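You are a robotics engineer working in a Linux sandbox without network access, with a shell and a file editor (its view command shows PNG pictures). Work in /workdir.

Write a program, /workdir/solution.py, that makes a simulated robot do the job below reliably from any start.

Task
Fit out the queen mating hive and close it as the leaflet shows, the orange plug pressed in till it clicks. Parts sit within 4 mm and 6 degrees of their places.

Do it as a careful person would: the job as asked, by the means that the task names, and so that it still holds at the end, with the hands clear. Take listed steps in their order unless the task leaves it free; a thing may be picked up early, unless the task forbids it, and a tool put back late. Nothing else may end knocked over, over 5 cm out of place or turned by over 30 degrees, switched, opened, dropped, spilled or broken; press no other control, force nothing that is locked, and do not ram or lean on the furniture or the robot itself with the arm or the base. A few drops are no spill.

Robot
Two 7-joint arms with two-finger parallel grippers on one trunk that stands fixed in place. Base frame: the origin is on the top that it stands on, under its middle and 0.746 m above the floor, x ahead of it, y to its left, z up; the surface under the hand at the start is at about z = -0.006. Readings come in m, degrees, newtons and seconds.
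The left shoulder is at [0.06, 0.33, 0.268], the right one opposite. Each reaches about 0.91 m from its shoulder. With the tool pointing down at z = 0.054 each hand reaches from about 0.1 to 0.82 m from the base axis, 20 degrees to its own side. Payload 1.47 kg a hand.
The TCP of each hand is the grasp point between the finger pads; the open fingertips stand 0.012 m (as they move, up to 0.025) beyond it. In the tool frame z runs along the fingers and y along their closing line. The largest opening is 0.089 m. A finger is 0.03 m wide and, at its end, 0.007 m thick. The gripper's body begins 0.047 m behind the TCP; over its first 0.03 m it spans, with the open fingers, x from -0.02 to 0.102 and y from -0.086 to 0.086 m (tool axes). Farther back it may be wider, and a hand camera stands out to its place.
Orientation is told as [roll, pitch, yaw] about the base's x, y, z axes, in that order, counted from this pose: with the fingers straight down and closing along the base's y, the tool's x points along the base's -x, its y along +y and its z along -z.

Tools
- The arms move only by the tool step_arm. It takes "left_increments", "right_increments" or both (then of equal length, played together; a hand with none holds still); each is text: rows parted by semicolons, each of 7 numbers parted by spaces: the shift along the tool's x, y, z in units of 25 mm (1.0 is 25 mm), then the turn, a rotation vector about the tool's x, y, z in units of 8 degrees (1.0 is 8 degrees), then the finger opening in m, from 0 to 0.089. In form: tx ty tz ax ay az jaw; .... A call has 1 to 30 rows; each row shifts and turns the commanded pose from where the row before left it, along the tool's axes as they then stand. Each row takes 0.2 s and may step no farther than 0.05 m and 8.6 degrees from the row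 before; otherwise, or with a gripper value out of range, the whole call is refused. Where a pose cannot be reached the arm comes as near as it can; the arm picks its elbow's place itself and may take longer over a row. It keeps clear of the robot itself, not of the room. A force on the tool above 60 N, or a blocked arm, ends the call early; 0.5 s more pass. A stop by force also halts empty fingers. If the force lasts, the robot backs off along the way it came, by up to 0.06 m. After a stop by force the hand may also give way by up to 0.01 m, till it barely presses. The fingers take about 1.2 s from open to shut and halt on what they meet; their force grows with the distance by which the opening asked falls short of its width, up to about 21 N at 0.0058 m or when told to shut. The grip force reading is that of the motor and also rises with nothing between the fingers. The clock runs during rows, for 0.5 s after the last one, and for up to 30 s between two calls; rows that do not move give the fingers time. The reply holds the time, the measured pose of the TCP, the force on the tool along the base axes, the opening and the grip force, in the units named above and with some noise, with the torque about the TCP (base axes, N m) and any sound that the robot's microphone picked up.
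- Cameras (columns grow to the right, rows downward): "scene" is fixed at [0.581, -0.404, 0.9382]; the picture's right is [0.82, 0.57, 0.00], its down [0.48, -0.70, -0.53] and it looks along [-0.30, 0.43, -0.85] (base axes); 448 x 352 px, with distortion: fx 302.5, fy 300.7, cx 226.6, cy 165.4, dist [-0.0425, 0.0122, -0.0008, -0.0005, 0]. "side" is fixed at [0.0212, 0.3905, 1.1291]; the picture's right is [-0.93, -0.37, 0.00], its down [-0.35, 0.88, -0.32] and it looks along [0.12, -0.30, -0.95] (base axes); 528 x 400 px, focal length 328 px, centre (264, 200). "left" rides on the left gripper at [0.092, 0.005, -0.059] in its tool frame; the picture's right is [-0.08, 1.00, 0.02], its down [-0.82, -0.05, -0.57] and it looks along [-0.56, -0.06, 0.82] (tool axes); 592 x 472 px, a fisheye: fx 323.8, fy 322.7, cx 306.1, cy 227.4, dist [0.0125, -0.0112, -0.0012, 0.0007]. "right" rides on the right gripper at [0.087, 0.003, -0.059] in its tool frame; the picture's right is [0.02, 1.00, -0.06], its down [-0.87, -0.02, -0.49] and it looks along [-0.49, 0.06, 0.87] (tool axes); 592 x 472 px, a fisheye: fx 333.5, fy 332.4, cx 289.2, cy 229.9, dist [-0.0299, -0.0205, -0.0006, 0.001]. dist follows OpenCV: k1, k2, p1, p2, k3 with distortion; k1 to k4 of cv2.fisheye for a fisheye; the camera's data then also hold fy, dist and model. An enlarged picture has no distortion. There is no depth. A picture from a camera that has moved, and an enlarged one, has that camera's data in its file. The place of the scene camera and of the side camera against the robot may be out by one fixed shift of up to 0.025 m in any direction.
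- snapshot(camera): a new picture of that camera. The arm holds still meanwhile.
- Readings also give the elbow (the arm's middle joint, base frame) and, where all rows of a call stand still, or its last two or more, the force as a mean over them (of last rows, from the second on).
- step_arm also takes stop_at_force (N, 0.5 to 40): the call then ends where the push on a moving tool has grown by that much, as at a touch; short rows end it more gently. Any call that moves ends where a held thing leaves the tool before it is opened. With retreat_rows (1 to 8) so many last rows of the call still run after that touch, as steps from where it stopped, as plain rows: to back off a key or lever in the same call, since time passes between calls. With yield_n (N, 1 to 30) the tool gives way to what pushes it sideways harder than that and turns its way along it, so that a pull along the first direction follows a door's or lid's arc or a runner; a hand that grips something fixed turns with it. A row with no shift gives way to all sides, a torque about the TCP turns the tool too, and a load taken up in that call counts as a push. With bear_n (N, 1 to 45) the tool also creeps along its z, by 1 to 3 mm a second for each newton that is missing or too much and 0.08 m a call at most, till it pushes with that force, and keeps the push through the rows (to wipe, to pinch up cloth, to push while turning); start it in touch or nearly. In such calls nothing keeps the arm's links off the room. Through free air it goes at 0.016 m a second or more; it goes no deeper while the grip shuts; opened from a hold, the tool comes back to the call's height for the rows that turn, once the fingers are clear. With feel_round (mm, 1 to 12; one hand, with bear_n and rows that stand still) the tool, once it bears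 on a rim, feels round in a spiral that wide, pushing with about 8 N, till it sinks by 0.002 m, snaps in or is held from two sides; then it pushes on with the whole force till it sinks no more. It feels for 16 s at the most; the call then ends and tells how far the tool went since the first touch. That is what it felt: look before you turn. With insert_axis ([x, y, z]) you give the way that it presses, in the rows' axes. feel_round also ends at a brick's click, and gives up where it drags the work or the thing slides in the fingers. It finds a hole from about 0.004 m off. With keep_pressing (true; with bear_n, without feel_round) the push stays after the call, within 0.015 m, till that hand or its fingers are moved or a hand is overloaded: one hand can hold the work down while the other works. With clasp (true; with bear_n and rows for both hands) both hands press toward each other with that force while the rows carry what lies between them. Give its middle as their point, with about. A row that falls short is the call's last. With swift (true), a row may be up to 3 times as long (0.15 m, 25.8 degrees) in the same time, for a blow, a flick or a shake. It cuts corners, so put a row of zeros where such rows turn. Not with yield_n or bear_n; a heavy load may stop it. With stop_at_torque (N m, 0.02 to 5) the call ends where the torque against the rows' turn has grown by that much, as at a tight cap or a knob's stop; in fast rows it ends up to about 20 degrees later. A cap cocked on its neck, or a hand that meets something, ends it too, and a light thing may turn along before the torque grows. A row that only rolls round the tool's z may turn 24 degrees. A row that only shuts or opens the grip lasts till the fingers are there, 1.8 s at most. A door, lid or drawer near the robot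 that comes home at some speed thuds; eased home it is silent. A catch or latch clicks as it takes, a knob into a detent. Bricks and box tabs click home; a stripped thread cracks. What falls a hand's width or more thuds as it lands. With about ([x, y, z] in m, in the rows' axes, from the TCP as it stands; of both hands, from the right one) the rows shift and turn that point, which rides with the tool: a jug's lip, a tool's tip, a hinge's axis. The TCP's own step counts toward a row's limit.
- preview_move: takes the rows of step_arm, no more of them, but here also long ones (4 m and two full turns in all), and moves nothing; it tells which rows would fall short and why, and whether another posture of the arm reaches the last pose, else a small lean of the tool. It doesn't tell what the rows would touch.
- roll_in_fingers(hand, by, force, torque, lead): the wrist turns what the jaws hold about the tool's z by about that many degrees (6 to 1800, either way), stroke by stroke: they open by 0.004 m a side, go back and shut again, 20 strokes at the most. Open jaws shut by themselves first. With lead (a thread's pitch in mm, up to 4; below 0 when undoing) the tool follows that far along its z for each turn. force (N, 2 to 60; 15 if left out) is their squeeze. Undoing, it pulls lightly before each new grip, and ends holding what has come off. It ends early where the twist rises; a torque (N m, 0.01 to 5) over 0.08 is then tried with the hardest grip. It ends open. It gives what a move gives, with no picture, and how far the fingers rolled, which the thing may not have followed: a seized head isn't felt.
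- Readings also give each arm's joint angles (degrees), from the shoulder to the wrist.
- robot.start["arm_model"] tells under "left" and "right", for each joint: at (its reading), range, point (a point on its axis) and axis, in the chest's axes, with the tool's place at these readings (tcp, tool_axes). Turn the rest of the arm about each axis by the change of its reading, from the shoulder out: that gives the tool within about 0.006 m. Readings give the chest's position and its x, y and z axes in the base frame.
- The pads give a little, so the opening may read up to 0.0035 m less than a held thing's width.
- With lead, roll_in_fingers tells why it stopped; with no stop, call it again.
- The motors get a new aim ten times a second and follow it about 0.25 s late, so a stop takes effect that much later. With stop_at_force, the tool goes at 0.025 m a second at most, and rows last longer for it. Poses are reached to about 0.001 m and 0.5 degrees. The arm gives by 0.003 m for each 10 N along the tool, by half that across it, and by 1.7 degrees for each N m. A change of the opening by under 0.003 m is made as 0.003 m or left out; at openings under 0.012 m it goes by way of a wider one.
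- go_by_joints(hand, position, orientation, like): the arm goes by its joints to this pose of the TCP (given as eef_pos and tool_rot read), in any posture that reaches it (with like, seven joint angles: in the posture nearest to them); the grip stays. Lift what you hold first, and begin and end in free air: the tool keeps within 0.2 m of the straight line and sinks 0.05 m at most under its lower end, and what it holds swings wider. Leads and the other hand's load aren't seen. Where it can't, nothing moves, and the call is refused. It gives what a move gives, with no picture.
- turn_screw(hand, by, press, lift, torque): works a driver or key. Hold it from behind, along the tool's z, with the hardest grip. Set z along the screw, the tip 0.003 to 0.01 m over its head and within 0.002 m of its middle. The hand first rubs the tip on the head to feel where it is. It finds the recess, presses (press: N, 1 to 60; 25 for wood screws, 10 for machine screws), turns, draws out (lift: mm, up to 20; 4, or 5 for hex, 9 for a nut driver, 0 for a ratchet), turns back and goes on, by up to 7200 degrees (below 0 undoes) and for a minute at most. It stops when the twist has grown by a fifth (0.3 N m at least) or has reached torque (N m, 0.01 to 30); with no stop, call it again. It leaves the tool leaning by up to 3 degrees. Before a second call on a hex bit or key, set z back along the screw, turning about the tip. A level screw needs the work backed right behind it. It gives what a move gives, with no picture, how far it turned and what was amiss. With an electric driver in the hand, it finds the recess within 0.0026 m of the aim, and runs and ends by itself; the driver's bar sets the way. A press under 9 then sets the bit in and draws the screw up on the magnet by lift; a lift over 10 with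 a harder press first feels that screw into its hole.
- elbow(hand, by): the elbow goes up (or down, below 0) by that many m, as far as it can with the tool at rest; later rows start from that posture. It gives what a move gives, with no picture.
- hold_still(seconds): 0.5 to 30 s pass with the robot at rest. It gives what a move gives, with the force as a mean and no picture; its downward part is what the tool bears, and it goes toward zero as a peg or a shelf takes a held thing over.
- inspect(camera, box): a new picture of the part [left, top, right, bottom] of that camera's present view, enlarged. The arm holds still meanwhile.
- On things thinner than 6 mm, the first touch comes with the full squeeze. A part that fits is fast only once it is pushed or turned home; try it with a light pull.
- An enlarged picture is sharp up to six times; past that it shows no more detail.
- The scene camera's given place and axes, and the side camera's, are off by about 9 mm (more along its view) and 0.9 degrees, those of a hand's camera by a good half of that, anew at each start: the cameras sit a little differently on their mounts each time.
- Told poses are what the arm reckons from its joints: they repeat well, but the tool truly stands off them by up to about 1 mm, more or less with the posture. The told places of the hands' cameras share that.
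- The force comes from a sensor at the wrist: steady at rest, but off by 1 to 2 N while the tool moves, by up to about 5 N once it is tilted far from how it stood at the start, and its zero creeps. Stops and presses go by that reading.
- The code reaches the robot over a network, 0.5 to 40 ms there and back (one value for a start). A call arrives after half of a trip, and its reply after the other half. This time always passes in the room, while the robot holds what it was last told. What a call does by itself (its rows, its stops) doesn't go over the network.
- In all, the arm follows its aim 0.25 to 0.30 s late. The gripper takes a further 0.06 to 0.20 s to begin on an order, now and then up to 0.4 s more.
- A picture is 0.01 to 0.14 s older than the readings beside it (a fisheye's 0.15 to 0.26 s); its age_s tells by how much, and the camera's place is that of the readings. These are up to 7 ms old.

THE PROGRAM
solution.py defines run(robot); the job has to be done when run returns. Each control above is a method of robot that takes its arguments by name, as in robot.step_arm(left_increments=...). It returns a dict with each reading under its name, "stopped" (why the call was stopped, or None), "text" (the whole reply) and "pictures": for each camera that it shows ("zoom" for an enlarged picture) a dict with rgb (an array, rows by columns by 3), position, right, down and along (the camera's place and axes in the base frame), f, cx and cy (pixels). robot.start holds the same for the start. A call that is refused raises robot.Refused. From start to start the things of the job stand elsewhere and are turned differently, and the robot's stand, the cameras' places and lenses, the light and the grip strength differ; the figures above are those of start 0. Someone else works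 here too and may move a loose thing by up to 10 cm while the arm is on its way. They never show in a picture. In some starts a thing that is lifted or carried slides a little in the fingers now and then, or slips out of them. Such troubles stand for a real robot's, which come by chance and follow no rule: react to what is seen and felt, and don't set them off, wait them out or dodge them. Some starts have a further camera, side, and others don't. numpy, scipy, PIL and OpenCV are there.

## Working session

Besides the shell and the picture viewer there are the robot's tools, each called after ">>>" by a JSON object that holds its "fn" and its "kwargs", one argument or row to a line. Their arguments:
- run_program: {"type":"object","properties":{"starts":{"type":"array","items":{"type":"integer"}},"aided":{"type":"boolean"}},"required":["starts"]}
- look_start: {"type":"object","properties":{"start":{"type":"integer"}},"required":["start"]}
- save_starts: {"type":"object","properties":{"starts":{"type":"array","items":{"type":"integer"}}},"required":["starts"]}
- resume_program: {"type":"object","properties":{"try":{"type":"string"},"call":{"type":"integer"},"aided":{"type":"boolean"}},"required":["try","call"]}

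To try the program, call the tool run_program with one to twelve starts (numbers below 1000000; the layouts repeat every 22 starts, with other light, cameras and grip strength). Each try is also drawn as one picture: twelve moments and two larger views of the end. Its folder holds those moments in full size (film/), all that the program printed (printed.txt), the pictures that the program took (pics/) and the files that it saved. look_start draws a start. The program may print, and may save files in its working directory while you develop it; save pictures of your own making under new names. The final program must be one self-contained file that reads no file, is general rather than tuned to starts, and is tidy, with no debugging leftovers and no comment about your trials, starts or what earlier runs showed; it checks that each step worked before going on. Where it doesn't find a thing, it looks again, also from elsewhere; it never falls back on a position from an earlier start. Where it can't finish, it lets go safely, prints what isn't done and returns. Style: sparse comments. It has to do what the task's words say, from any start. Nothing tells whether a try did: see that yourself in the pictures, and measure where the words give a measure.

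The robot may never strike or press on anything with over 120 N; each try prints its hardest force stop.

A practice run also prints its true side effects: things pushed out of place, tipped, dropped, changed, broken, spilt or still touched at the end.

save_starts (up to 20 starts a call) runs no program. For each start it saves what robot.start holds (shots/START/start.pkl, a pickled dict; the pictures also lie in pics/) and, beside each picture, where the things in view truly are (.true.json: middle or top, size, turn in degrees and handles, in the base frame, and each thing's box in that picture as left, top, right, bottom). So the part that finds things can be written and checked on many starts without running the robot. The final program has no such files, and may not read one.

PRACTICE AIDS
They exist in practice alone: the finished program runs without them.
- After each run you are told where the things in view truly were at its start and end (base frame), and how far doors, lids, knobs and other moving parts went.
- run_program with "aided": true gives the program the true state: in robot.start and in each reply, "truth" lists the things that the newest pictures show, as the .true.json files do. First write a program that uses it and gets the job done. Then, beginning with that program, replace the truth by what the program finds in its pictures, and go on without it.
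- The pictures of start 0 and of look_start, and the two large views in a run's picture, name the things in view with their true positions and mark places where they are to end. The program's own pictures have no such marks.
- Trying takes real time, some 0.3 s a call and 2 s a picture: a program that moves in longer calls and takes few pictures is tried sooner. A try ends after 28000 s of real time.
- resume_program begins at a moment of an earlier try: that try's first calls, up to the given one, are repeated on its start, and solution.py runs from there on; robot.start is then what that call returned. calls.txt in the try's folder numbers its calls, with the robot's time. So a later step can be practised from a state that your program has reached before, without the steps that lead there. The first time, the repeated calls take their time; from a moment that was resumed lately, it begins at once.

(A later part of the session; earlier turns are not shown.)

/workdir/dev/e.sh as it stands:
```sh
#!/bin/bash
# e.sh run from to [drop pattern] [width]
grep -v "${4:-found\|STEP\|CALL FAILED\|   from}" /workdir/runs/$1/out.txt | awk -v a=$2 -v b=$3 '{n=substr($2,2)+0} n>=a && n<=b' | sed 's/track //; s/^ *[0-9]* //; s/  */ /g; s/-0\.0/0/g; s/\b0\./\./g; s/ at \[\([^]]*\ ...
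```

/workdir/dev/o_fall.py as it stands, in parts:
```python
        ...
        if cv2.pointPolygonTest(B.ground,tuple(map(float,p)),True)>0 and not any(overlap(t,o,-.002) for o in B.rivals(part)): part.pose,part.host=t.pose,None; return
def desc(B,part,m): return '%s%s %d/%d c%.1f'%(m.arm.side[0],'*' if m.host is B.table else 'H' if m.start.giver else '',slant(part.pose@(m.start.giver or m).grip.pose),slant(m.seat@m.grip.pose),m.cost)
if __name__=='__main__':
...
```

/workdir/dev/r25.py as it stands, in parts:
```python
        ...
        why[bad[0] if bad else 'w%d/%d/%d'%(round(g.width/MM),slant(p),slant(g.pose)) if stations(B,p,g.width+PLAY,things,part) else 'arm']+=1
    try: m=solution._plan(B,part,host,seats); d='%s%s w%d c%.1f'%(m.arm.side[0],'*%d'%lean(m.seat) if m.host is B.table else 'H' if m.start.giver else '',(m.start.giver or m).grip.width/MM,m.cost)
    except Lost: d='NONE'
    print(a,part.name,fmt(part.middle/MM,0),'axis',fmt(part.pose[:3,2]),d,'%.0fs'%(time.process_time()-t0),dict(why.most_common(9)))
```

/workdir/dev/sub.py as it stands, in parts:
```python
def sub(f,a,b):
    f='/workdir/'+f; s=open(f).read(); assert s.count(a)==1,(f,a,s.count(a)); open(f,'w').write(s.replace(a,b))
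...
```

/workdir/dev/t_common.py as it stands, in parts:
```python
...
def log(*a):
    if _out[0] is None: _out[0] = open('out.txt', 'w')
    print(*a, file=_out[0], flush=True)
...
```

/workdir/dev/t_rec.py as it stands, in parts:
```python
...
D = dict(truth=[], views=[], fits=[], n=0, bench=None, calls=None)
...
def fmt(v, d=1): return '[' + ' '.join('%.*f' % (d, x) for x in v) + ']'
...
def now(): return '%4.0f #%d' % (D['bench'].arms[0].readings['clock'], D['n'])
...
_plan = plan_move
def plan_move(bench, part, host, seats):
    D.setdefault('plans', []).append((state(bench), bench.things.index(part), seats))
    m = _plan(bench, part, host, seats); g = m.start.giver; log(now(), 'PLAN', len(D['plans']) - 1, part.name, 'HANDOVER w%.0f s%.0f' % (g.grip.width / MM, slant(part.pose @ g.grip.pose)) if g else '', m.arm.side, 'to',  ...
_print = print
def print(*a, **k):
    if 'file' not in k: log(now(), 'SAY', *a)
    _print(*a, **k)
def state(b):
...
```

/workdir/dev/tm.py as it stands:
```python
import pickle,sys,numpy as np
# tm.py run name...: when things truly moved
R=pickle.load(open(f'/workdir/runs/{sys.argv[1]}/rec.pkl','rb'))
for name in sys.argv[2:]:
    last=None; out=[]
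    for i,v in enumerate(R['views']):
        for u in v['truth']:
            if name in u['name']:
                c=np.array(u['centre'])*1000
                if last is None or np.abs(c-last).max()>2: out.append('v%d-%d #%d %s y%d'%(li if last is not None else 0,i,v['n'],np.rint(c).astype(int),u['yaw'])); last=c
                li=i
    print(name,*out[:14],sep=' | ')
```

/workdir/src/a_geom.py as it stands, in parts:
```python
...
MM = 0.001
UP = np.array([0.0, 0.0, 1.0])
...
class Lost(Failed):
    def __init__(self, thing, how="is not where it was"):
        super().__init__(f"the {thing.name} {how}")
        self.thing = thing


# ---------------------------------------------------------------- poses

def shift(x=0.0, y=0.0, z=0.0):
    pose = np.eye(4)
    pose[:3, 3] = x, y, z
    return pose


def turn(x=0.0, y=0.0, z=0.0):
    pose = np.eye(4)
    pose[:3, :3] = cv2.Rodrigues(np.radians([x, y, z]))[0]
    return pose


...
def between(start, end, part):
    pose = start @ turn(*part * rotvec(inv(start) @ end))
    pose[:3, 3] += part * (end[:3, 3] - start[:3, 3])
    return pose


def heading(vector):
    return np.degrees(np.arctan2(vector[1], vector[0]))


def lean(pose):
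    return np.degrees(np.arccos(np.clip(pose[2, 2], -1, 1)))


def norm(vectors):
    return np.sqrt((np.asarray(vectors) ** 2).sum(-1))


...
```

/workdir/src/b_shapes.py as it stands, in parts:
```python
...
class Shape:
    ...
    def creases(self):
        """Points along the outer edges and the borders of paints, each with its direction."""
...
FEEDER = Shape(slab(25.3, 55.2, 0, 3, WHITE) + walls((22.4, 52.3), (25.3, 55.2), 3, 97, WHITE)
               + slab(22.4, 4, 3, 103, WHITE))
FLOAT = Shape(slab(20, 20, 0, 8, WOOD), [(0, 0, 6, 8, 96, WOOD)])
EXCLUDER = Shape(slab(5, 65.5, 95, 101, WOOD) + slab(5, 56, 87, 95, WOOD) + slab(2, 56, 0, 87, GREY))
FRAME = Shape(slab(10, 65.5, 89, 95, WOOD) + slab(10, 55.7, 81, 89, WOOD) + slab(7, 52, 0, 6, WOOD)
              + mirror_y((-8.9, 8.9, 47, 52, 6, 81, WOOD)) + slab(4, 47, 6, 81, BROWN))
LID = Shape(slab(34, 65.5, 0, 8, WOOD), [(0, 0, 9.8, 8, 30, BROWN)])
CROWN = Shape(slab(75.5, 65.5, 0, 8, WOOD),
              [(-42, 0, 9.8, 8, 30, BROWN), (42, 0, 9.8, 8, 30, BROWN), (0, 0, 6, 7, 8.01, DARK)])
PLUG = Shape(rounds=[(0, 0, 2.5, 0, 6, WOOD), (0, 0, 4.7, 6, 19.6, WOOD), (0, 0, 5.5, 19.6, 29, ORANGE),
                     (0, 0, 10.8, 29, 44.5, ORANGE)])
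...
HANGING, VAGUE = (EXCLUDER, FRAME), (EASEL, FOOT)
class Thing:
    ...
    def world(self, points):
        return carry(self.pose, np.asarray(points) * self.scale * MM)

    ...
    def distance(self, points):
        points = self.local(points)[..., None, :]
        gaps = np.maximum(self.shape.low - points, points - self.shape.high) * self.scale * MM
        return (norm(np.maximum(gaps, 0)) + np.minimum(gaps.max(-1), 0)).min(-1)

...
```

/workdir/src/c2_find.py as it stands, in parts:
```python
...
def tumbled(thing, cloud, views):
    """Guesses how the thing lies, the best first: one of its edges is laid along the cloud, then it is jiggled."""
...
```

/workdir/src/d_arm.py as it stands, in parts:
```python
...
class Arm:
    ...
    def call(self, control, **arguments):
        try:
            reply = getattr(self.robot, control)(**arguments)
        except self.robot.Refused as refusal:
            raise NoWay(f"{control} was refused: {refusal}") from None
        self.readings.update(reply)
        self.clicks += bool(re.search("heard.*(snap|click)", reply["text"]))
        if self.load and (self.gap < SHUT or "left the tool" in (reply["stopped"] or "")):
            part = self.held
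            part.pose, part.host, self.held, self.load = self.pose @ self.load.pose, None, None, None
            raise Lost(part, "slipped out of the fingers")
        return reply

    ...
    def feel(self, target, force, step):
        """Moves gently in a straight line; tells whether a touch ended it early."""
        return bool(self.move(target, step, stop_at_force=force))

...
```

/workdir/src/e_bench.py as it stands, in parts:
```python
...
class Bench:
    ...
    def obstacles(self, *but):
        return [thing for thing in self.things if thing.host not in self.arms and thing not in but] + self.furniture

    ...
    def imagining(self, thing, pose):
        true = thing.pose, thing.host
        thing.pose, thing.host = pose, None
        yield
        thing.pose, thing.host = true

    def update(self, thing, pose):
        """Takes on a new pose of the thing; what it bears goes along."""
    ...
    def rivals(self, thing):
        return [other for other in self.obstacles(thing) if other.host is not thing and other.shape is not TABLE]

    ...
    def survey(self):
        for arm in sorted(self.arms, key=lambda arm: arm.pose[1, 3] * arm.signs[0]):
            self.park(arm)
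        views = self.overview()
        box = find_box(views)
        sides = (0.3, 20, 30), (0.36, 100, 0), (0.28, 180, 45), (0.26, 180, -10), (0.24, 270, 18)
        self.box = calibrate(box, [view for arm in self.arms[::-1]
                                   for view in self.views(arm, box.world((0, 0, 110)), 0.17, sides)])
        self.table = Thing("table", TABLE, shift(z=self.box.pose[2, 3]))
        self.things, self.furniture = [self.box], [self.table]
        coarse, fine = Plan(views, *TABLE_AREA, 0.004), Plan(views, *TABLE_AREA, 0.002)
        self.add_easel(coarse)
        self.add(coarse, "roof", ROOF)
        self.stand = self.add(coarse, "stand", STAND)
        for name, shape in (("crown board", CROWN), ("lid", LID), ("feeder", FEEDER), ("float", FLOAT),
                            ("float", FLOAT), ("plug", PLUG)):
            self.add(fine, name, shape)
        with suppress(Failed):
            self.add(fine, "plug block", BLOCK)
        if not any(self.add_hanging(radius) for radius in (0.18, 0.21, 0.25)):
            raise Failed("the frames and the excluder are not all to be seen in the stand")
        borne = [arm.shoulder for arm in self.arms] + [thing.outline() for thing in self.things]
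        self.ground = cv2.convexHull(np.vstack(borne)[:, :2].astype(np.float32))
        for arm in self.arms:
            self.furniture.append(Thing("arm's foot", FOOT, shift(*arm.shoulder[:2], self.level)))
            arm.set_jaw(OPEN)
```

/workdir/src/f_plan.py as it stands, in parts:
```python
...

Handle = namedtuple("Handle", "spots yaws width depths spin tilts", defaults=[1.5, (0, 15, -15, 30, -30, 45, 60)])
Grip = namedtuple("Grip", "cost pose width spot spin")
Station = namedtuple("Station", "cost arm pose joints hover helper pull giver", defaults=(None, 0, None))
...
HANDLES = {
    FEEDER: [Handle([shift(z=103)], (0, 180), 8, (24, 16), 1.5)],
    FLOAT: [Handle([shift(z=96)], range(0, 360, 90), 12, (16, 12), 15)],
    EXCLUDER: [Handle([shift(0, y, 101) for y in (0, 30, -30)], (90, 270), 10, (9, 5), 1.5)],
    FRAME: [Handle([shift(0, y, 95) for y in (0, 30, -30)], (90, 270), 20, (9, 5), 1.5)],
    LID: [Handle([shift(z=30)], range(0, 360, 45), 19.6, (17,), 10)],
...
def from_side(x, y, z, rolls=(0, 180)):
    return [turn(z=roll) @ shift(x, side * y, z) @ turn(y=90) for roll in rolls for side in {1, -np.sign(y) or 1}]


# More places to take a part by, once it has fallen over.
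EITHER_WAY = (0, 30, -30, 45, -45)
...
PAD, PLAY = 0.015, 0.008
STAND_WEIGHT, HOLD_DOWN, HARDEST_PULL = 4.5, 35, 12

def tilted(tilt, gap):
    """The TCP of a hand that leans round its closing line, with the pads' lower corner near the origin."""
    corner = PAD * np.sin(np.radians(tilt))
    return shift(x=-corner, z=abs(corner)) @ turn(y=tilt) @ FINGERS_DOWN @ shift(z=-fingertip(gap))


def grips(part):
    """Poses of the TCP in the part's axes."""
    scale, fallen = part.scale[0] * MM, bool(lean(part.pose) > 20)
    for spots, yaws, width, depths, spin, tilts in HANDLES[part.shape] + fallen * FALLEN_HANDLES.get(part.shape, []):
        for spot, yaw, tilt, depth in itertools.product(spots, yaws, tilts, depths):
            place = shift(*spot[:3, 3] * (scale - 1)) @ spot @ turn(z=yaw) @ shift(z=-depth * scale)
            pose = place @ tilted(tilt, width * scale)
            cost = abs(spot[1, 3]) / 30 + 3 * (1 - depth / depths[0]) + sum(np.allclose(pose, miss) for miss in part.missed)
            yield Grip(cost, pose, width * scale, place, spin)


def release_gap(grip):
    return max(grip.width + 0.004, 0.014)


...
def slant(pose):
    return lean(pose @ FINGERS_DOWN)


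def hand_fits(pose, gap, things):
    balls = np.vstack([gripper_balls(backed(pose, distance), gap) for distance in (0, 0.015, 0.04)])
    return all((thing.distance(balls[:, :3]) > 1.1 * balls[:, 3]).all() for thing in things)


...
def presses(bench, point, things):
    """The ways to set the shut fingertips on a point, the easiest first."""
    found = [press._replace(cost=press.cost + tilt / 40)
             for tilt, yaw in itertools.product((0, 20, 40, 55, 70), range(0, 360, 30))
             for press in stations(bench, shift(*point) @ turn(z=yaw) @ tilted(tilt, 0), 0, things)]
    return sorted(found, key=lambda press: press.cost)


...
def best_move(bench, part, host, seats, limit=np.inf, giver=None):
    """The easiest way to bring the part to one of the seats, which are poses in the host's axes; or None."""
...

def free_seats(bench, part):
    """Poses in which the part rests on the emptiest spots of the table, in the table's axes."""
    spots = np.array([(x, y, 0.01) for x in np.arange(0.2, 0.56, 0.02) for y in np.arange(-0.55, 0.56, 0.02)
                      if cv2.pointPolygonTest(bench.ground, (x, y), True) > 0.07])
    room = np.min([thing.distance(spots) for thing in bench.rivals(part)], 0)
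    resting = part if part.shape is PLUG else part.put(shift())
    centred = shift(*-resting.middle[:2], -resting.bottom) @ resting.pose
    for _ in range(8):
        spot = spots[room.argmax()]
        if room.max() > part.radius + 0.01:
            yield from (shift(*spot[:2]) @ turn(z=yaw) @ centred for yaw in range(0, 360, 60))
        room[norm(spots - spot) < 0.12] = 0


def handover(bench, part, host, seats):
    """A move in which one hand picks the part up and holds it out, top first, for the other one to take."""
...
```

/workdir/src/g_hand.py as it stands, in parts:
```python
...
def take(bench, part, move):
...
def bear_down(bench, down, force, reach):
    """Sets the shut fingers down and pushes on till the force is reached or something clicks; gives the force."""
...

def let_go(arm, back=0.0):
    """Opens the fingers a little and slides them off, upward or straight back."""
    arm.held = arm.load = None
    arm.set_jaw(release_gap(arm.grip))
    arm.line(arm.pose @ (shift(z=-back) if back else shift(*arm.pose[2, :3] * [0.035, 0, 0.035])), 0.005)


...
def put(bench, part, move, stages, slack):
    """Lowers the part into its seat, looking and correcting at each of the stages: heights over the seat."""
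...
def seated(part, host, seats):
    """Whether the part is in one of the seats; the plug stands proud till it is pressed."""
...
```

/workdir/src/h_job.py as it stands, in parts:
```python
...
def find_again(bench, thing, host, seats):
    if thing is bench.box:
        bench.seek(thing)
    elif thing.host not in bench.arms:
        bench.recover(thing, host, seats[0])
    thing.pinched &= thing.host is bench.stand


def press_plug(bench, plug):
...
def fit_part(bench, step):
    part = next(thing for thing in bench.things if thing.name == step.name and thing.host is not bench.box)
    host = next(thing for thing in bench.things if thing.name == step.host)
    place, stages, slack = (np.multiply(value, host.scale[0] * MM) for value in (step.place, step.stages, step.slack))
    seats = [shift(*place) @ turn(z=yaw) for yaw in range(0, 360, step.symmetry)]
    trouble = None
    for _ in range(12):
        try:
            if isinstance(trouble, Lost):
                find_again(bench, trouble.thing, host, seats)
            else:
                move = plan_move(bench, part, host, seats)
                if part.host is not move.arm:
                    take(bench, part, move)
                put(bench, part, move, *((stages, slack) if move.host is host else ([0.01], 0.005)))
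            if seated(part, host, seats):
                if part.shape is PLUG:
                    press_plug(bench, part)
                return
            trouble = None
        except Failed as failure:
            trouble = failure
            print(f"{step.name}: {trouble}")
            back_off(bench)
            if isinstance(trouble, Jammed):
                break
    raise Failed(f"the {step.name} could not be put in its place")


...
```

```bash
cd /workdir && python3 - <<'E'
import sys; sys.path.insert(0,'dev')
from sub import *
between('src/f_plan.py','Handle = namedtuple','Grip = namedtuple','''Handle = namedtuple("Handle", "spots yaws width depths spin tilts asides",
                    defaults=[1.5, (0, 15, -15, 30, -30, 45, 60), [0]])
''')
between('src/f_plan.py','# More places to take','STAND_WEIGHT','''# More places to take a part by, once it has fallen over; some of them with the edge of the pads.
PAD, PLAY = 0.015, 0.008
SLIGHT, STEEP = (0, 15, -15, 30, -30), (0, 25, -25, 45, -45, 60, -60)
FALLEN_HANDLES = {
    FEEDER: [Handle(from_side(22.4, 0, 98.2), (0, 180), 8, [20], 1.5, [0], (PAD, -PAD)),
             Handle([*from_side(55.2, 0, 45, (90, 270)), turn(y=180) @ turn(z=90)], (0, 180), 50.6, [20], 1.5, STEEP)],
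    FLOAT: [Handle(from_side(6, 0, 32, range(0, 360, 30)), (0, 180), 12, [15], 15, STEEP),
            Handle(from_side(20, 0, 4, range(0, 360, 90)), (90, 270), 8, [12], 1.5, STEEP)],
    EXCLUDER: [Handle(from_side(5, 57.5, 98), (90, 270), 6, [8], 1.5, [0], (PAD, -PAD)),
               Handle([*from_side(56, 0, 40, (90, 270)), turn(y=180) @ turn(z=90)], (0, 180), 4, [15], 1.5, STEEP)],
    FRAME: [Handle(from_side(10, 31, 88), (90, 270), 14, [5], 1.5, SLIGHT),
            Handle(from_side(8.9, 49.5, 35), (0, 180), 5, [4.2], 1.5, SLIGHT),
            Handle([*from_side(52, 0, 35, (90, 270)), turn(y=180) @ turn(z=90)], (0, 180), 16, [12], 1.5, STEEP)],
    LID: [Handle([turn(y=180)], (90, 270), 68, [12], 1.5, STEEP),
          Handle(from_side(34, 0, 4) + from_side(65.5, 0, 4, (90, 270)), (90, 270), 8, [18], 1.5, SLIGHT)],
    CROWN: [Handle(from_side(75.5, 0, 4) + from_side(65.5, 0, 4, (90, 270)), (90, 270), 8, [18], 1.5, SLIGHT)],
    PLUG: [Handle(from_side(11, 0, 22.3, [180]), (90, 270), 44.5, [17], 0, STEEP)],
}
''')
between('src/f_plan.py','    scale, fallen = part','def release_gap','''    scale, fallen = part.scale[0] * MM, bool(lean(part.pose) > 20)
    rolled = turn(z=heading(-part.pose[2]) if part.shape is PLUG else 0)
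    for handle in HANDLES[part.shape] + fallen * FALLEN_HANDLES.get(part.shape, []):
        spots, yaws, width, depths, spin, tilts, asides = handle
        for spot, yaw, tilt, depth, aside in itertools.product(spots, yaws, tilts, depths, asides):
            place = rolled @ shift(*spot[:3, 3] * (scale - 1)) @ spot @ turn(z=yaw) @ shift(z=-depth * scale)
            pose = place @ shift(x=aside) @ tilted(tilt, width * scale)
            misses = sum(np.allclose(pose, missed, atol=0.001) for missed in part.missed)
            yield Grip(abs(spot[1, 3]) / 30 + 3 * (1 - depth / depths[0]) + misses, pose, width * scale, place, spin)


''')
sub('src/f_plan.py','''def free_seats(bench, part):
    """Poses in which the part rests on the emptiest spots of the table, in the table's axes."""''','''def free_seats(bench, part, upright=True):
    """Poses of the part, upright or as it lies, on the emptiest spots of the table, in the table's axes."""''')
sub('src/f_plan.py','resting = part if part.shape is PLUG else part.put(shift())','resting = part.put(shift()) if upright and part.shape is not PLUG else part')
between('src/f_plan.py','def plan_move(',None,'''def next_move(bench, part, host, seats):
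    """A move to one of the seats or, where that is awkward, to a spot from which it will be easy; or None."""
    best = best_move(bench, part, host, seats)
    awkward = not best or best.cost > 2.8 and part.host is None
    for seat in free_seats(bench, part) if awkward and part.shape not in HANGING else ():
        with bench.imagining(part, bench.table.pose @ seat):
            second = best_move(bench, part, host, seats, min(3, best.cost - 1) if best else 3)
        if second and (first := best_move(bench, part, bench.table, [seat])):
            return first
    return best or handover(bench, part, host, seats)


def plan_move(bench, part, host, seats):
    """The next move; failing that, one that lays the part elsewhere just as it lies; or None."""
    move = next_move(bench, part, host, seats)
    for seat in () if move else free_seats(bench, part, upright=False):
        if first := best_move(bench, part, bench.table, [seat]):
            with bench.imagining(part, bench.table.pose @ seat):
                if next_move(bench, part, host, seats):
                    return first
    return move


def drags(bench, part):
    """Ways to draw a part over the table toward open ground: a press on its top, and a shift."""
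    def room(way, lift=0.0):
        return min(thing.distance(part.world(part.shape.creases[::3, :3]) + way + lift * UP).min() for thing in things)

    things, presses_on_top = bench.rivals(part), []
    for along in (0.5, 0.1, 0.9):
        column = part.world((0, 0, along * part.shape.height)) + np.arange(0, 0.08, MM)[:, None] * UP
        presses_on_top += presses(bench, column[part.distance(column) < 0.003][-1], bench.obstacles())
    ways = [length * turn(z=yaw)[:3, 0] for length in (0.03, 0.06, 0.09) for yaw in range(0, 360, 20)]
    for way in sorted(ways, key=lambda way: 0.2 * norm(way) - min(room(way), room(way, 0.08)))[:12]:
        path = np.linspace(0.1, 1, 10)[:, None] * way
        if (cv2.pointPolygonTest(bench.ground, tuple((part.middle + way)[:2]), True) > 0
                and min(map(room, path)) > min(room(0), 0.003) - 0.002):
            yield from ((down, way) for down in presses_on_top
                        if all(hand_fits(shift(*step) @ down.pose, 0, things) for step in path))
''')
sub('src/e_bench.py','''        thing.pose, thing.host = pose, None
        yield
        thing.pose, thing.host = true''','''        thing.pose, thing.host = pose, None
        try:
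            yield
        finally:
            thing.pose, thing.host = true''')
sub('src/g_hand.py','def let_go(','''def drag_clear(bench, part):
    for down, way in itertools.islice(drags(bench, part), 1):
        bear_down(bench, down, 3, 0.003)
        down.arm.feel(shift(*way) @ down.arm.pose, 8, 0.005)


def let_go(''')
between('src/h_job.py','''            if isinstance(trouble, Lost):''','''        except Failed as failure:''','''            if isinstance(trouble, Lost):
                find_again(bench, trouble.thing, host, seats)
            elif move := plan_move(bench, part, host, seats):
                if part.host is not move.arm:
                    take(bench, part, move)
                put(bench, part, move, *((stages, slack) if move.host is host else ([0.01], 0.005)))
            else:
                if part.bottom < bench.level + 0.005:
                    drag_clear(bench, part)
                raise Lost(part, "cannot be gripped where it lay")
            if seated(part, host, seats) and not isinstance(trouble, Slipped):
                if part.shape is PLUG:
                    press_plug(bench, part)
                return
            trouble = None
''')
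sub('src/h_job.py','''        with suppress(Failed):
            put(bench, part, plan_move(bench, part, bench.table, list(free_seats(bench, part))), [0.01], 0.01)
''','''        seats = [*free_seats(bench, part), *free_seats(bench, part, upright=False)]
        if move := best_move(bench, part, bench.table, seats):
            with suppress(Failed):
                put(bench, part, move, [0.01], 0.01)
''')
sub('src/a_geom.py','''        self.thing = thing
''','''        self.thing = thing


class Slipped(Lost):
    """A part has left the fingers; even if it fell into its place, it is taken and set down anew."""
''')
sub('src/d_arm.py','raise Lost(part, "slipped','raise Slipped(part, "slipped')
sub('dev/t_rec.py',"    m = _plan(bench, part, host, seats); g =","    m = _plan(bench, part, host, seats)\n    if not m: log(now(), 'PLAN', len(D['plans']) - 1, 'NONE'); return m\n    g =")
sub('dev/r25.py','except Lost: d=\'NONE\'','except AttributeError: d=\'NONE \'+str([(round(slant(p.pose)),fmt(w/MM,0)) for p,w in itertools.islice(drags(B,part),1)])')
sub('dev/o_fall.py','except Lost: d=\'NONE\'','except AttributeError: d=\'NONE\'+\'+drag\'*len(list(itertools.islice(drags(B,part),1)))')
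sub('dev/o_fall.py',"'*' if m.host is B.table","'*%d'%lean(m.seat) if m.host is B.table")
E
./build.sh t_common t_rec; cd dev; (python3 r25.py 112:1 117:14 125:4 125:28; timeout 450 python3 o_fall.py frame,excl 0 2 4 6 8 10 12) & timeout 550 python3 o_fall.py feederS,float 0 2 4 6 8 10 12 14; wait
```

```text
feederS | 0:lH 0/29 c10.7 3s | 2:r*0 60/29 c4.9 0s | 4:r*0 59/29 c5.0 0s | 6:r 30/59 c4.2 0s | 8:NONE+drag 4s | 10:rH 0/29 c9.4 4s | 12:l*90 0/0 c0.1 2s | 14:NONE+drag 4s
112:1 feeder [185 -289 24] axis [-1.0 -0.3 -0.0] NONE [(40, '[56 21 0]')] 4s {'feeder': 6, "arm's foot": 4, 'table': 2}
117:14 excluder [552 -107 -5] axis [-1.0 0.2 0.1] NONE [(0, '[-5 -30 0]')] 1s {'box': 4, 'excluder': 4}
125:4 float [337 -285 11] axis [0.3 -0.9 -0.2] rH w7 c6.7 22s {'stand': 34, 'box': 18, 'float': 14, "arm's foot": 3, 'table': 3, 'w12/39/135': 2, 'w8/28/90': 2, 'w8/12/90': 1, 'w8/12/89': 1}
125:28 plug [245 252 8] axis [-0.8 -0.6 -0.1] l*93 w21 c1.3 3s {'table': 35, 'arm': 8, 'w21/3/90': 4, 'w21/18/75': 4, 'w21/11/105': 4, 'w21/26/119': 4, 'w21/22/105': 4, "arm's foot": 4, 'w21/32/119': 4}
frame | 0:rH 12/14 c4.2 2s | 2:rH 15/0 c5.9 5s | 4:rH 13/14 c4.6 4s | 6:lH 12/0 c4.9 2s | 8:lH 12/0 c4.3 3s | 10:rH 12/0 c4.4 3s | 12:lH 27/14 c4.8 5s
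excl | 0:lH 2/14 c7.7 6s | 2:NONE+drag 1s | 4:NONE 1s | 6:lH 2/14 c5.8 6s | 8:lH 1/14 c8.8 7s | 10:NONE+drag 2s | 12:lH 2/14 c7.5 8s
float | 0:rH 26/14 c5.7 10s | 2:rH 34/14 c3.4 16s | 4:lH 34/14 c3.4 16s | 6:lH 8/14 c4.6 17s | 8:lH 44/14 c4.1 17s | 10:rH 34/14 c3.3 22s | 12:rH 9/14 c3.5 12s | 14:lH 60/14 c4.6 19s
```

```bash
cd /workdir && python3 - <<'E'
import sys; sys.path.insert(0,'dev')
from sub import *
sub('src/f_plan.py','''    things, presses_on_top = bench.rivals(part), []
''','''    def merit(way):
        moved = part.put(shift(*way) @ part.pose)
        fits = any(hand_fits(moved.pose @ grip.pose, grip.width + 2 * PLAY, things) for grip in choices)
        return min(room(way), room(way, 0.08)) - 0.2 * norm(way) + 0.1 * fits

    things, presses_on_top = bench.rivals(part), []
    choices = [grip for grip in grips(part) if hand_fits(part.pose @ grip.pose, grip.width + PLAY, [part, bench.table])]
''')
sub('src/f_plan.py','key=lambda way: 0.2 * norm(way) - min(room(way), room(way, 0.08)))[:12]:','key=merit, reverse=True):')
sub('src/h_job.py','for _ in range(12):','for _ in range(18):')
sub('dev/t_rec.py',"""    if 'file' not in k: log(now(), 'SAY', *a)
    _print(*a, **k)""","""    if 'file' not in k: log(now(), 'SAY', *a)
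    else: _print(*a, **k)""")
E
./build.sh t_common t_rec; cd dev; python3 r25.py 112:1 117:14;  python3 o_fall.py excl 2 4 10; cd ..
./build.sh t_common t_rec t_drop
```

```text
112:1 feeder [185 -289 24] axis [-1.0 -0.3 -0.0] NONE [(40, '[56 21 0]')] 4s {'feeder': 6, "arm's foot": 4, 'table': 2}
117:14 excluder [552 -107 -5] axis [-1.0 0.2 0.1] NONE [(0, '[10 59 0]')] 1s {'box': 4, 'excluder': 4}
excl | 2:NONE+drag 1s | 4:NONE 2s | 10:NONE+drag 2s
```

>>> {"fn": "run_program", "kwargs": {
  "starts": [112,117,120,125,136,141,152],
  "aided": true
}}

```text
start 112: the program ran to its end; ended at 1025 s after 454 calls; force stops 0; side effects: none; picture: runs/029_start112/film.png
truly, at the start (base frame, m): blue hive box middle [0.342, 0.028, 0.059], turned -94.0 degrees; comb frame middle [0.541, 0.396, 0.063], turned -148.0 degrees; comb frame middle [0.589, 0.409, 0.063], turned -165.0 degrees; comb frame middle [0.636, 0.422, 0.063], turned 19.0 degrees; comb frame middle [0.684, 0.435, 0.063], turned -165.0 degrees; wire queen excluder middle [0.477, 0.381, 0.06], turned -170.0 degrees; white syrup feeder middle [0.221, -0.201, 0.049], turned 8.0 degrees; cork float middle [0.537, 0.063, 0.045], turned -150.0 degrees; cork float middle [0.181, -0.075, 0.045], turned -63.0 degrees; crown board middle [0.231, 0.334, 0.014], turned -8.0 degrees; narrow feeder lid middle [0.124, 0.147, 0.014], turned -8.0 degrees; hive roof middle [0.454, -0.3, 0.039], turned -106.0 degrees; orange queen cell plug middle [0.193, 0.036, 0.01], turned 170.0 degrees; frame stand middle [0.588, 0.409, 0.05], turned 15.0 degrees; leaflet middle [0.708, 0.0, 0.135], turned -91.0 degrees; plug block middle [0.241, 0.192, 0.019], turned 83.0 degrees
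truly, at the end (base frame, m): blue hive box middle [0.342, 0.028, 0.059], turned -94.0 degrees; comb frame middle [0.541, 0.396, 0.063], turned -148.0 degrees; comb frame middle [0.589, 0.409, 0.063], turned -165.0 degrees; comb frame middle [0.636, 0.422, 0.063], turned 19.0 degrees; comb frame middle [0.684, 0.435, 0.063], turned -165.0 degrees; wire queen excluder middle [0.477, 0.381, 0.06], turned -170.0 degrees; white syrup feeder middle [0.352, -0.044, 0.06], turned -94.0 degrees; cork float middle [0.35, 0.03, 0.024], turned 170.0 degrees; cork float middle [0.378, -0.048, 0.061], turned 86.0 degrees; crown board middle [0.231, 0.334, 0.014], turned -8.0 degrees; narrow feeder lid middle [0.124, 0.147, 0.014], turned -8.0 degrees; hive roof middle [0.454, -0.3, 0.039], turned -106.0 degrees; orange queen cell plug middle [0.193, 0.036, 0.01], turned 170.0 degrees

start 117: the program ran to its end; ended at 1893 s after 952 calls; force stops 0; side effects: none; picture: runs/029_start117/film.png
truly, at the start (base frame, m): blue hive box middle [0.369, -0.037, 0.049], turned -97.0 degrees; comb frame middle [0.42, -0.329, 0.049], turned -63.0 degrees; comb frame middle [0.44, -0.384, 0.049], turned -73.0 degrees; comb frame middle [0.455, -0.43, 0.049], turned -68.0 degrees; comb frame middle [0.471, -0.481, 0.049], turned -64.0 degrees; wire queen excluder middle [0.404, -0.284, 0.046], turned -71.0 degrees; white syrup feeder middle [0.141, -0.111, 0.039], turned -153.0 degrees; cork float middle [0.258, -0.396, 0.035], turned 43.0 degrees; cork float middle [0.133, -0.515, 0.035], turned 40.0 degrees; crown board middle [0.253, 0.36, 0.004], turned 11.0 degrees; narrow feeder lid middle [0.403, 0.165, 0.004], turned -91.0 degrees; hive roof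 middle [0.519, 0.326, 0.029], turned 76.0 degrees; orange queen cell plug middle [0.538, 0.06, 0.001], turned 108.0 degrees; plug block middle [0.28, 0.13, 0.009], turned -48.0 degrees; frame stand middle [0.436, -0.376, 0.039], turned -71.0 degrees; leaflet middle [0.716, -0.036, 0.13], turned -95.0 degrees
truly, at the end (base frame, m): blue hive box middle [0.375, -0.042, 0.049], turned -99.0 degrees; comb frame middle [0.42, -0.329, 0.049], turned -63.0 degrees; comb frame middle [0.44, -0.384, 0.049], turned -73.0 degrees; comb frame middle [0.455, -0.43, 0.049], turned -68.0 degrees; comb frame middle [0.471, -0.481, 0.049], turned -64.0 degrees; wire queen excluder middle [0.391, -0.007, 0.006], turned -12.0 degrees; white syrup feeder middle [0.376, -0.115, 0.05], turned 81.0 degrees; cork float middle [0.4, -0.118, 0.051], turned 82.0 degrees; cork float middle [0.348, -0.11, 0.051], turned -97.0 degrees; crown board middle [0.253, 0.36, 0.004], turned 11.0 degrees; narrow feeder lid middle [0.403, 0.165, 0.004], turned -91.0 degrees; hive roof middle [0.519, 0.326, 0.029], turned 76.0 degrees; orange queen cell plug middle [0.538, 0.06, 0.001], turned 108.0 degrees

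start 120: the program ran to its end; ended at 1027 s after 477 calls; force stops 0; side effects: none; picture: runs/029_start120/film.png
truly, at the start (base frame, m): blue hive box middle [0.401, 0.174, 0.051], turned 103.0 degrees; comb frame middle [0.476, -0.113, 0.051], turned 75.0 degrees; comb frame middle [0.46, -0.166, 0.051], turned 85.0 degrees; comb frame middle [0.449, -0.214, 0.051], turned 76.0 degrees; comb frame middle [0.437, -0.262, 0.051], turned 93.0 degrees; wire queen excluder middle [0.483, -0.073, 0.048], turned -104.0 degrees; white syrup feeder middle [0.235, 0.057, 0.041], turned -26.0 degrees; cork float middle [0.071, -0.067, 0.038], turned 179.0 degrees; cork float middle [0.248, -0.312, 0.038], turned -50.0 degrees; crown board middle [0.165, 0.54, 0.006], turned 0.0 degrees; narrow feeder lid middle [0.272, 0.394, 0.006], turned 93.0 degrees; hive roof middle [0.507, 0.5, 0.031], turned 87.0 degrees; orange queen cell plug middle [0.195, 0.247, 0.0], turned 81.0 degrees; plug block middle [0.255, 0.287, 0.011], turned -89.0 degrees; frame stand middle [0.461, -0.165, 0.041], turned -104.0 degrees; leaflet middle [0.704, 0.125, 0.118], turned -98.0 degrees
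truly, at the end (base frame, m): blue hive box middle [0.401, 0.174, 0.051], turned 103.0 degrees; comb frame middle [0.476, -0.113, 0.051], turned 75.0 degrees; comb frame middle [0.46, -0.166, 0.051], turned 85.0 degrees; comb frame middle [0.449, -0.214, 0.051], turned 76.0 degrees; comb frame middle [0.437, -0.262, 0.051], turned 93.0 degrees; wire queen excluder middle [0.483, -0.073, 0.048], turned -104.0 degrees; white syrup feeder middle [0.244, -0.105, 0.016], turned 80.0 degrees; cork float middle [0.071, -0.067, 0.038], turned 179.0 degrees; cork float middle [0.248, -0.312, 0.038], turned -50.0 degrees; crown board middle [0.165, 0.54, 0.006], turned 0.0 degrees; narrow feeder lid middle [0.272, 0.394, 0.006], turned 93.0 degrees; hive roof middle [0.507, 0.5, 0.031], turned 87.0 degrees; orange queen cell plug middle [0.195, 0.247, 0.0], turned 81.0 degrees

start 125: the program did not end by itself; ended at 25014 s after 9333 calls; force stops 0; side effects: hive stand tipped; picture: runs/029_start125/film.png
truly, at the start (base frame, m): blue hive box middle [0.398, -0.065, 0.056], turned -98.0 degrees; comb frame middle [0.413, -0.372, 0.056], turned -113.0 degrees; comb frame middle [0.406, -0.423, 0.056], turned 82.0 degrees; comb frame middle [0.399, -0.473, 0.056], turned 82.0 degrees; comb frame middle [0.392, -0.524, 0.056], turned 82.0 degrees; wire queen excluder middle [0.42, -0.325, 0.053], turned -98.0 degrees; white syrup feeder middle [0.056, -0.195, 0.046], turned -89.0 degrees; cork float middle [0.113, -0.536, 0.043], turned -105.0 degrees; cork float middle [0.189, -0.377, 0.043], turned 161.0 degrees; crown board middle [0.216, 0.42, 0.011], turned -16.0 degrees; narrow feeder lid middle [0.235, -0.001, 0.011], turned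 -86.0 degrees; hive roof middle [0.481, 0.26, 0.036], turned -82.0 degrees; orange queen cell plug middle [0.13, 0.201, 0.005], turned 79.0 degrees; frame stand middle [0.406, -0.422, 0.046], turned -98.0 degrees; plug block middle [0.304, 0.092, 0.014], turned -64.0 degrees; leaflet middle [0.714, -0.192, 0.133], turned -96.0 degrees
truly, at the end (base frame, m): blue hive box middle [0.398, -0.064, 0.056], turned -99.0 degrees; comb frame middle [0.32, -0.346, 0.011], turned -139.0 degrees; comb frame middle [0.419, -0.385, 0.068], turned 124.0 degrees; comb frame middle [0.43, -0.401, 0.068], turned 124.0 degrees; comb frame middle [0.441, -0.417, 0.068], turned 124.0 degrees; wire queen excluder middle [0.351, -0.315, 0.001], turned -154.0 degrees; white syrup feeder middle [0.404, -0.12, 0.058], turned -100.0 degrees; cork float middle [0.202, -0.168, 0.043], turned -150.0 degrees; cork float middle [0.431, -0.124, 0.059], turned 170.0 degrees; crown board middle [0.216, 0.42, 0.011], turned -16.0 degrees; narrow feeder lid middle [0.235, -0.001, 0.011], turned -86.0 degrees; hive roof middle [0.481, 0.26, 0.036], turned -82.0 degrees; orange queen cell plug middle [0.13, 0.201, 0.005], turned 79.0 degrees; leaflet middle [0.714, -0.192, 0.133], turned -96.0 degrees; plug block middle [0.304, 0.092, 0.014], turned -64.0 degrees; frame stand middle [0.356, -0.328, 0.073], turned -56.0 degrees

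start 136: the program ran to its end; ended at 1430 s after 855 calls; force stops 0; side effects: none; picture: runs/029_start136/film.png
truly, at the start (base frame, m): blue hive box middle [0.312, 0.045, 0.055], turned -92.0 degrees; comb frame middle [0.393, -0.205, 0.053], turned 85.0 degrees; comb frame middle [0.389, -0.255, 0.053], turned -80.0 degrees; comb frame middle [0.385, -0.305, 0.053], turned 85.0 degrees; comb frame middle [0.381, -0.356, 0.053], turned -84.0 degrees; wire queen excluder middle [0.397, -0.158, 0.051], turned -95.0 degrees; white syrup feeder middle [0.182, -0.45, 0.045], turned -2.0 degrees; cork float middle [0.291, -0.474, 0.041], turned -83.0 degrees; cork float middle [0.152, -0.106, 0.041], turned 87.0 degrees; crown board middle [0.249, 0.378, 0.01], turned -12.0 degrees; narrow feeder lid middle [0.13, 0.066, 0.01], turned 29.0 degrees; hive roof middle [0.466, 0.37, 0.035], turned -92.0 degrees; orange queen cell plug middle [0.459, 0.016, 0.004], turned -116.0 degrees; frame stand middle [0.389, -0.254, 0.044], turned -95.0 degrees; leaflet middle [0.62, -0.1, 0.136], turned -99.0 degrees; plug block middle [0.261, 0.232, 0.012], turned -121.0 degrees
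truly, at the end (base frame, m): blue hive box middle [0.312, 0.044, 0.055], turned -92.0 degrees; comb frame middle [0.393, -0.205, 0.053], turned 85.0 degrees; comb frame middle [0.389, -0.255, 0.053], turned -80.0 degrees; comb frame middle [0.385, -0.305, 0.053], turned 85.0 degrees; comb frame middle [0.381, -0.356, 0.053], turned -84.0 degrees; wire queen excluder middle [0.397, -0.158, 0.051], turned -95.0 degrees; white syrup feeder middle [0.322, -0.027, 0.056], turned 87.0 degrees; cork float middle [0.291, -0.474, 0.041], turned -83.0 degrees; cork float middle [0.324, 0.082, 0.02], turned -66.0 degrees; crown board middle [0.249, 0.378, 0.01], turned -12.0 degrees; narrow feeder lid middle [0.13, 0.066, 0.01], turned 29.0 degrees; hive roof middle [0.466, 0.37, 0.035], turned -92.0 degrees; orange queen cell plug middle [0.459, 0.016, 0.004], turned -116.0 degrees

start 141: the program ran to its end; ended at 3655 s after 1818 calls; force stops 0; side effects: none; picture: runs/029_start141/film.png
truly, at the start (base frame, m): blue hive box middle [0.456, 0.307, 0.055], turned 94.0 degrees; comb frame middle [0.426, 0.035, 0.056], turned 102.0 degrees; comb frame middle [0.437, -0.013, 0.056], turned 102.0 degrees; comb frame middle [0.447, -0.061, 0.056], turned 114.0 degrees; comb frame middle [0.458, -0.109, 0.056], turned 102.0 degrees; wire queen excluder middle [0.416, 0.08, 0.053], turned -78.0 degrees; white syrup feeder middle [0.2, -0.153, 0.045], turned -40.0 degrees; cork float middle [0.119, 0.116, 0.042], turned 68.0 degrees; cork float middle [0.378, -0.247, 0.042], turned 157.0 degrees; crown board middle [0.044, 0.647, 0.01], turned -119.0 degrees; narrow feeder lid middle [0.05, 0.458, 0.01], turned 77.0 degrees; hive roof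 middle [0.574, 0.65, 0.035], turned -86.0 degrees; orange queen cell plug middle [0.217, 0.213, 0.007], turned -123.0 degrees; frame stand middle [0.437, -0.012, 0.045], turned -78.0 degrees; plug block middle [0.213, 0.463, 0.013], turned -85.0 degrees; leaflet middle [0.688, 0.215, 0.137], turned -91.0 degrees
truly, at the end (base frame, m): blue hive box middle [0.455, 0.307, 0.055], turned 94.0 degrees; comb frame middle [0.44, 0.32, 0.06], turned -86.0 degrees; comb frame middle [0.445, 0.256, 0.06], turned 94.0 degrees; comb frame middle [0.441, 0.289, 0.06], turned -86.0 degrees; comb frame middle [0.447, 0.223, 0.06], turned 94.0 degrees; wire queen excluder middle [0.439, 0.345, 0.057], turned -86.0 degrees; white syrup feeder middle [0.436, 0.379, 0.057], turned -86.0 degrees; cork float middle [0.019, 0.246, 0.009], turned 121.0 degrees; cork float middle [0.462, 0.379, 0.058], turned 95.0 degrees; crown board middle [0.444, 0.273, 0.123], turned -86.0 degrees; narrow feeder lid middle [0.435, 0.379, 0.125], turned 95.0 degrees; hive roof middle [0.441, 0.308, 0.13], turned -86.0 degrees; orange queen cell plug middle [0.444, 0.273, 0.111], turned -25.0 degrees

start 152: the program ran to its end; ended at 2138 s after 1216 calls; force stops 1, the hardest at 60 N; side effects: hive frame3 was dropped, not set down; hive frame0 was dropped, not set down; hive feeder was dropped, not set down; picture: runs/029_start152/film.png
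truly, at the start (base frame, m): blue hive box middle [0.334, 0.289, 0.052], turned -98.0 degrees; comb frame middle [0.421, -0.03, 0.054], turned 95.0 degrees; comb frame middle [0.425, -0.078, 0.054], turned 95.0 degrees; comb frame middle [0.429, -0.125, 0.054], turned 89.0 degrees; comb frame middle [0.433, -0.173, 0.054], turned 78.0 degrees; wire queen excluder middle [0.418, 0.015, 0.051], turned -85.0 degrees; white syrup feeder middle [0.286, -0.23, 0.041], turned 4.0 degrees; cork float middle [0.53, 0.167, 0.038], turned 81.0 degrees; cork float middle [0.27, -0.054, 0.038], turned -151.0 degrees; crown board middle [0.174, 0.698, 0.005], turned -115.0 degrees; narrow feeder lid middle [0.122, 0.166, 0.005], turned -55.0 degrees; hive roof middle [0.544, 0.637, 0.031], turned 31.0 degrees; orange queen cell plug middle [0.533, 0.32, -0.001], turned 139.0 degrees; frame stand middle [0.425, -0.077, 0.042], turned -85.0 degrees; plug block middle [0.279, 0.475, 0.01], turned -76.0 degrees; leaflet middle [0.674, 0.188, 0.131], turned -92.0 degrees
truly, at the end (base frame, m): blue hive box middle [0.336, 0.289, 0.052], turned -98.0 degrees; comb frame middle [0.357, 0.339, 0.057], turned 82.0 degrees; comb frame middle [0.363, 0.372, 0.057], turned 82.0 degrees; comb frame middle [0.352, 0.306, 0.057], turned -98.0 degrees; comb frame middle [0.347, 0.272, 0.057], turned -98.0 degrees; wire queen excluder middle [0.345, 0.247, 0.054], turned -98.0 degrees; white syrup feeder middle [0.341, 0.213, 0.053], turned -99.0 degrees; crown board middle [0.354, 0.321, 0.122], turned 82.0 degrees; narrow feeder lid middle [0.339, 0.212, 0.122], turned -99.0 degrees; hive roof middle [0.351, 0.289, 0.13], turned -98.0 degrees; orange queen cell plug middle [0.354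, 0.321, 0.11], turned 43.0 degrees; plug block middle [0.279, 0.475, 0.01], turned -76.0 degrees
```

```bash
cd /workdir; F="found\|  track\|slipped\|STEP\|   from\|CALL\|scale"; for s in 112 120 136; do echo == $s; dev/e.sh 029_start$s 0 9999 "$F" 110 | sed 's/ views [0-9-]*//' | awk '{if (c[$2 ($2=="PLAN"?$4 $6 $7:$3 $4 $5 $6 ($2=="SAY"?$7:""))]++<2) print}' | head -14; done
```

```text
== 112
#88 PLAN 0 feeder left to box slant 0/0 drop 0 cost .1 
#103 DROP feeder .0 [220 -200 288]
#127 RUMMAGE feeder True top .72 [.3 -.2 -.7] y0.1 t0/0 at 208 -126 48 None 25s
#127 PLAN 1 feeder left to box slant 0/0 drop 0 cost .2 
#157 PLAN 2 float left to box slant 0/0 drop 0 cost .1 
#160 SAY float: the float is not where it was
#180 RUMMAGE float True top .41 [.6 .3 .5] y-.9 t0/0 at 166 -28 46 None 24s
#180 PLAN 3 float left to box slant 0/0 drop 1 cost .1 
#198 DROP float .0 [166 -29 290]
#224 RUMMAGE float True top .42 [.8 .1 .7] y0.6 t0/0 at 167 -28 46 None 24s
#278 DROP float .7 [390 -24 293]
#301 RUMMAGE float True top .33 [.2 0 -1.8] y-2.1 t100/99 at 350 30 22 box 24s
#301 PLAN 6 NONE
#301 SAY float: the float cannot be gripped where it lay
== 120
#158 PLAN 0 feeder right to box slant 0/0 drop 0 cost .1 
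#174 DROP feeder .3 [279 126 306]
#201 RUMMAGE feeder True top .54 [-.4 -.1 .2] y26.6 t90/90 at 288 -28 16 None 28s
#201 PLAN 1 feeder left to table slant 30/60 drop 0 cost 4.6 
#215 SAY feeder: the feeder is not between the fingers
#241 RUMMAGE feeder True top .62 [0 -.3 .2] y-39.8 t90/90 at 288 -27 16 None 27s
#241 PLAN 2 feeder left to table slant 30/60 drop 0 cost 5.6 
#252 SAY feeder: the feeder is not between the fingers
#275 RUMMAGE feeder True top .56 [.5 6.4 .9] y-17.8 t90/90 at 289 -21 17 None 27s
#275 PLAN 3 NONE
#286 SAY feeder: the feeder cannot be gripped where it lay
#310 RUMMAGE feeder True top .58 [.5 6.6 1.2] y35.6 t90/90 at 244 -98 17 None 29s
#339 RUMMAGE feeder True top .56 [-.7 .3 -.3] y10.3 t90/90 at 243 -105 16 None 27s
#373 RUMMAGE feeder True top .51 [-.9 -.1 -.9] y1.8 t89/90 at 243 -105 15 None 29s
== 136
#114 PLAN 0 feeder right to box slant 15/15 drop 0 cost .6 
#146 PLAN 1 float left to box slant 0/0 drop 0 cost .1 
#165 DROP float .5 [255 -80 286]
#190 RUMMAGE float True top .42 [.1 .2 .2] y0.0 t0/0 at 252 -133 41 None 24s
#190 PLAN 2 float left to box slant 0/0 drop 0 cost .1 
#279 SAY float: the float does not go in
#364 SAY float: the float does not go in
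#745 SAY float: the float is not where it was
#766 RUMMAGE float True top .43 [.4 -.1 -2.2] y0.4 t100/99 at 324 82 18 box 25s
#766 PLAN 9 NONE
#766 SAY float: the float cannot be gripped where it lay
#788 RUMMAGE float True top .39 [.1 -.3 -2.5] y0.3 t100/99 at 324 82 17 box 24s
#788 PLAN 10 NONE
#788 SAY float: the float cannot be gripped where it lay
```

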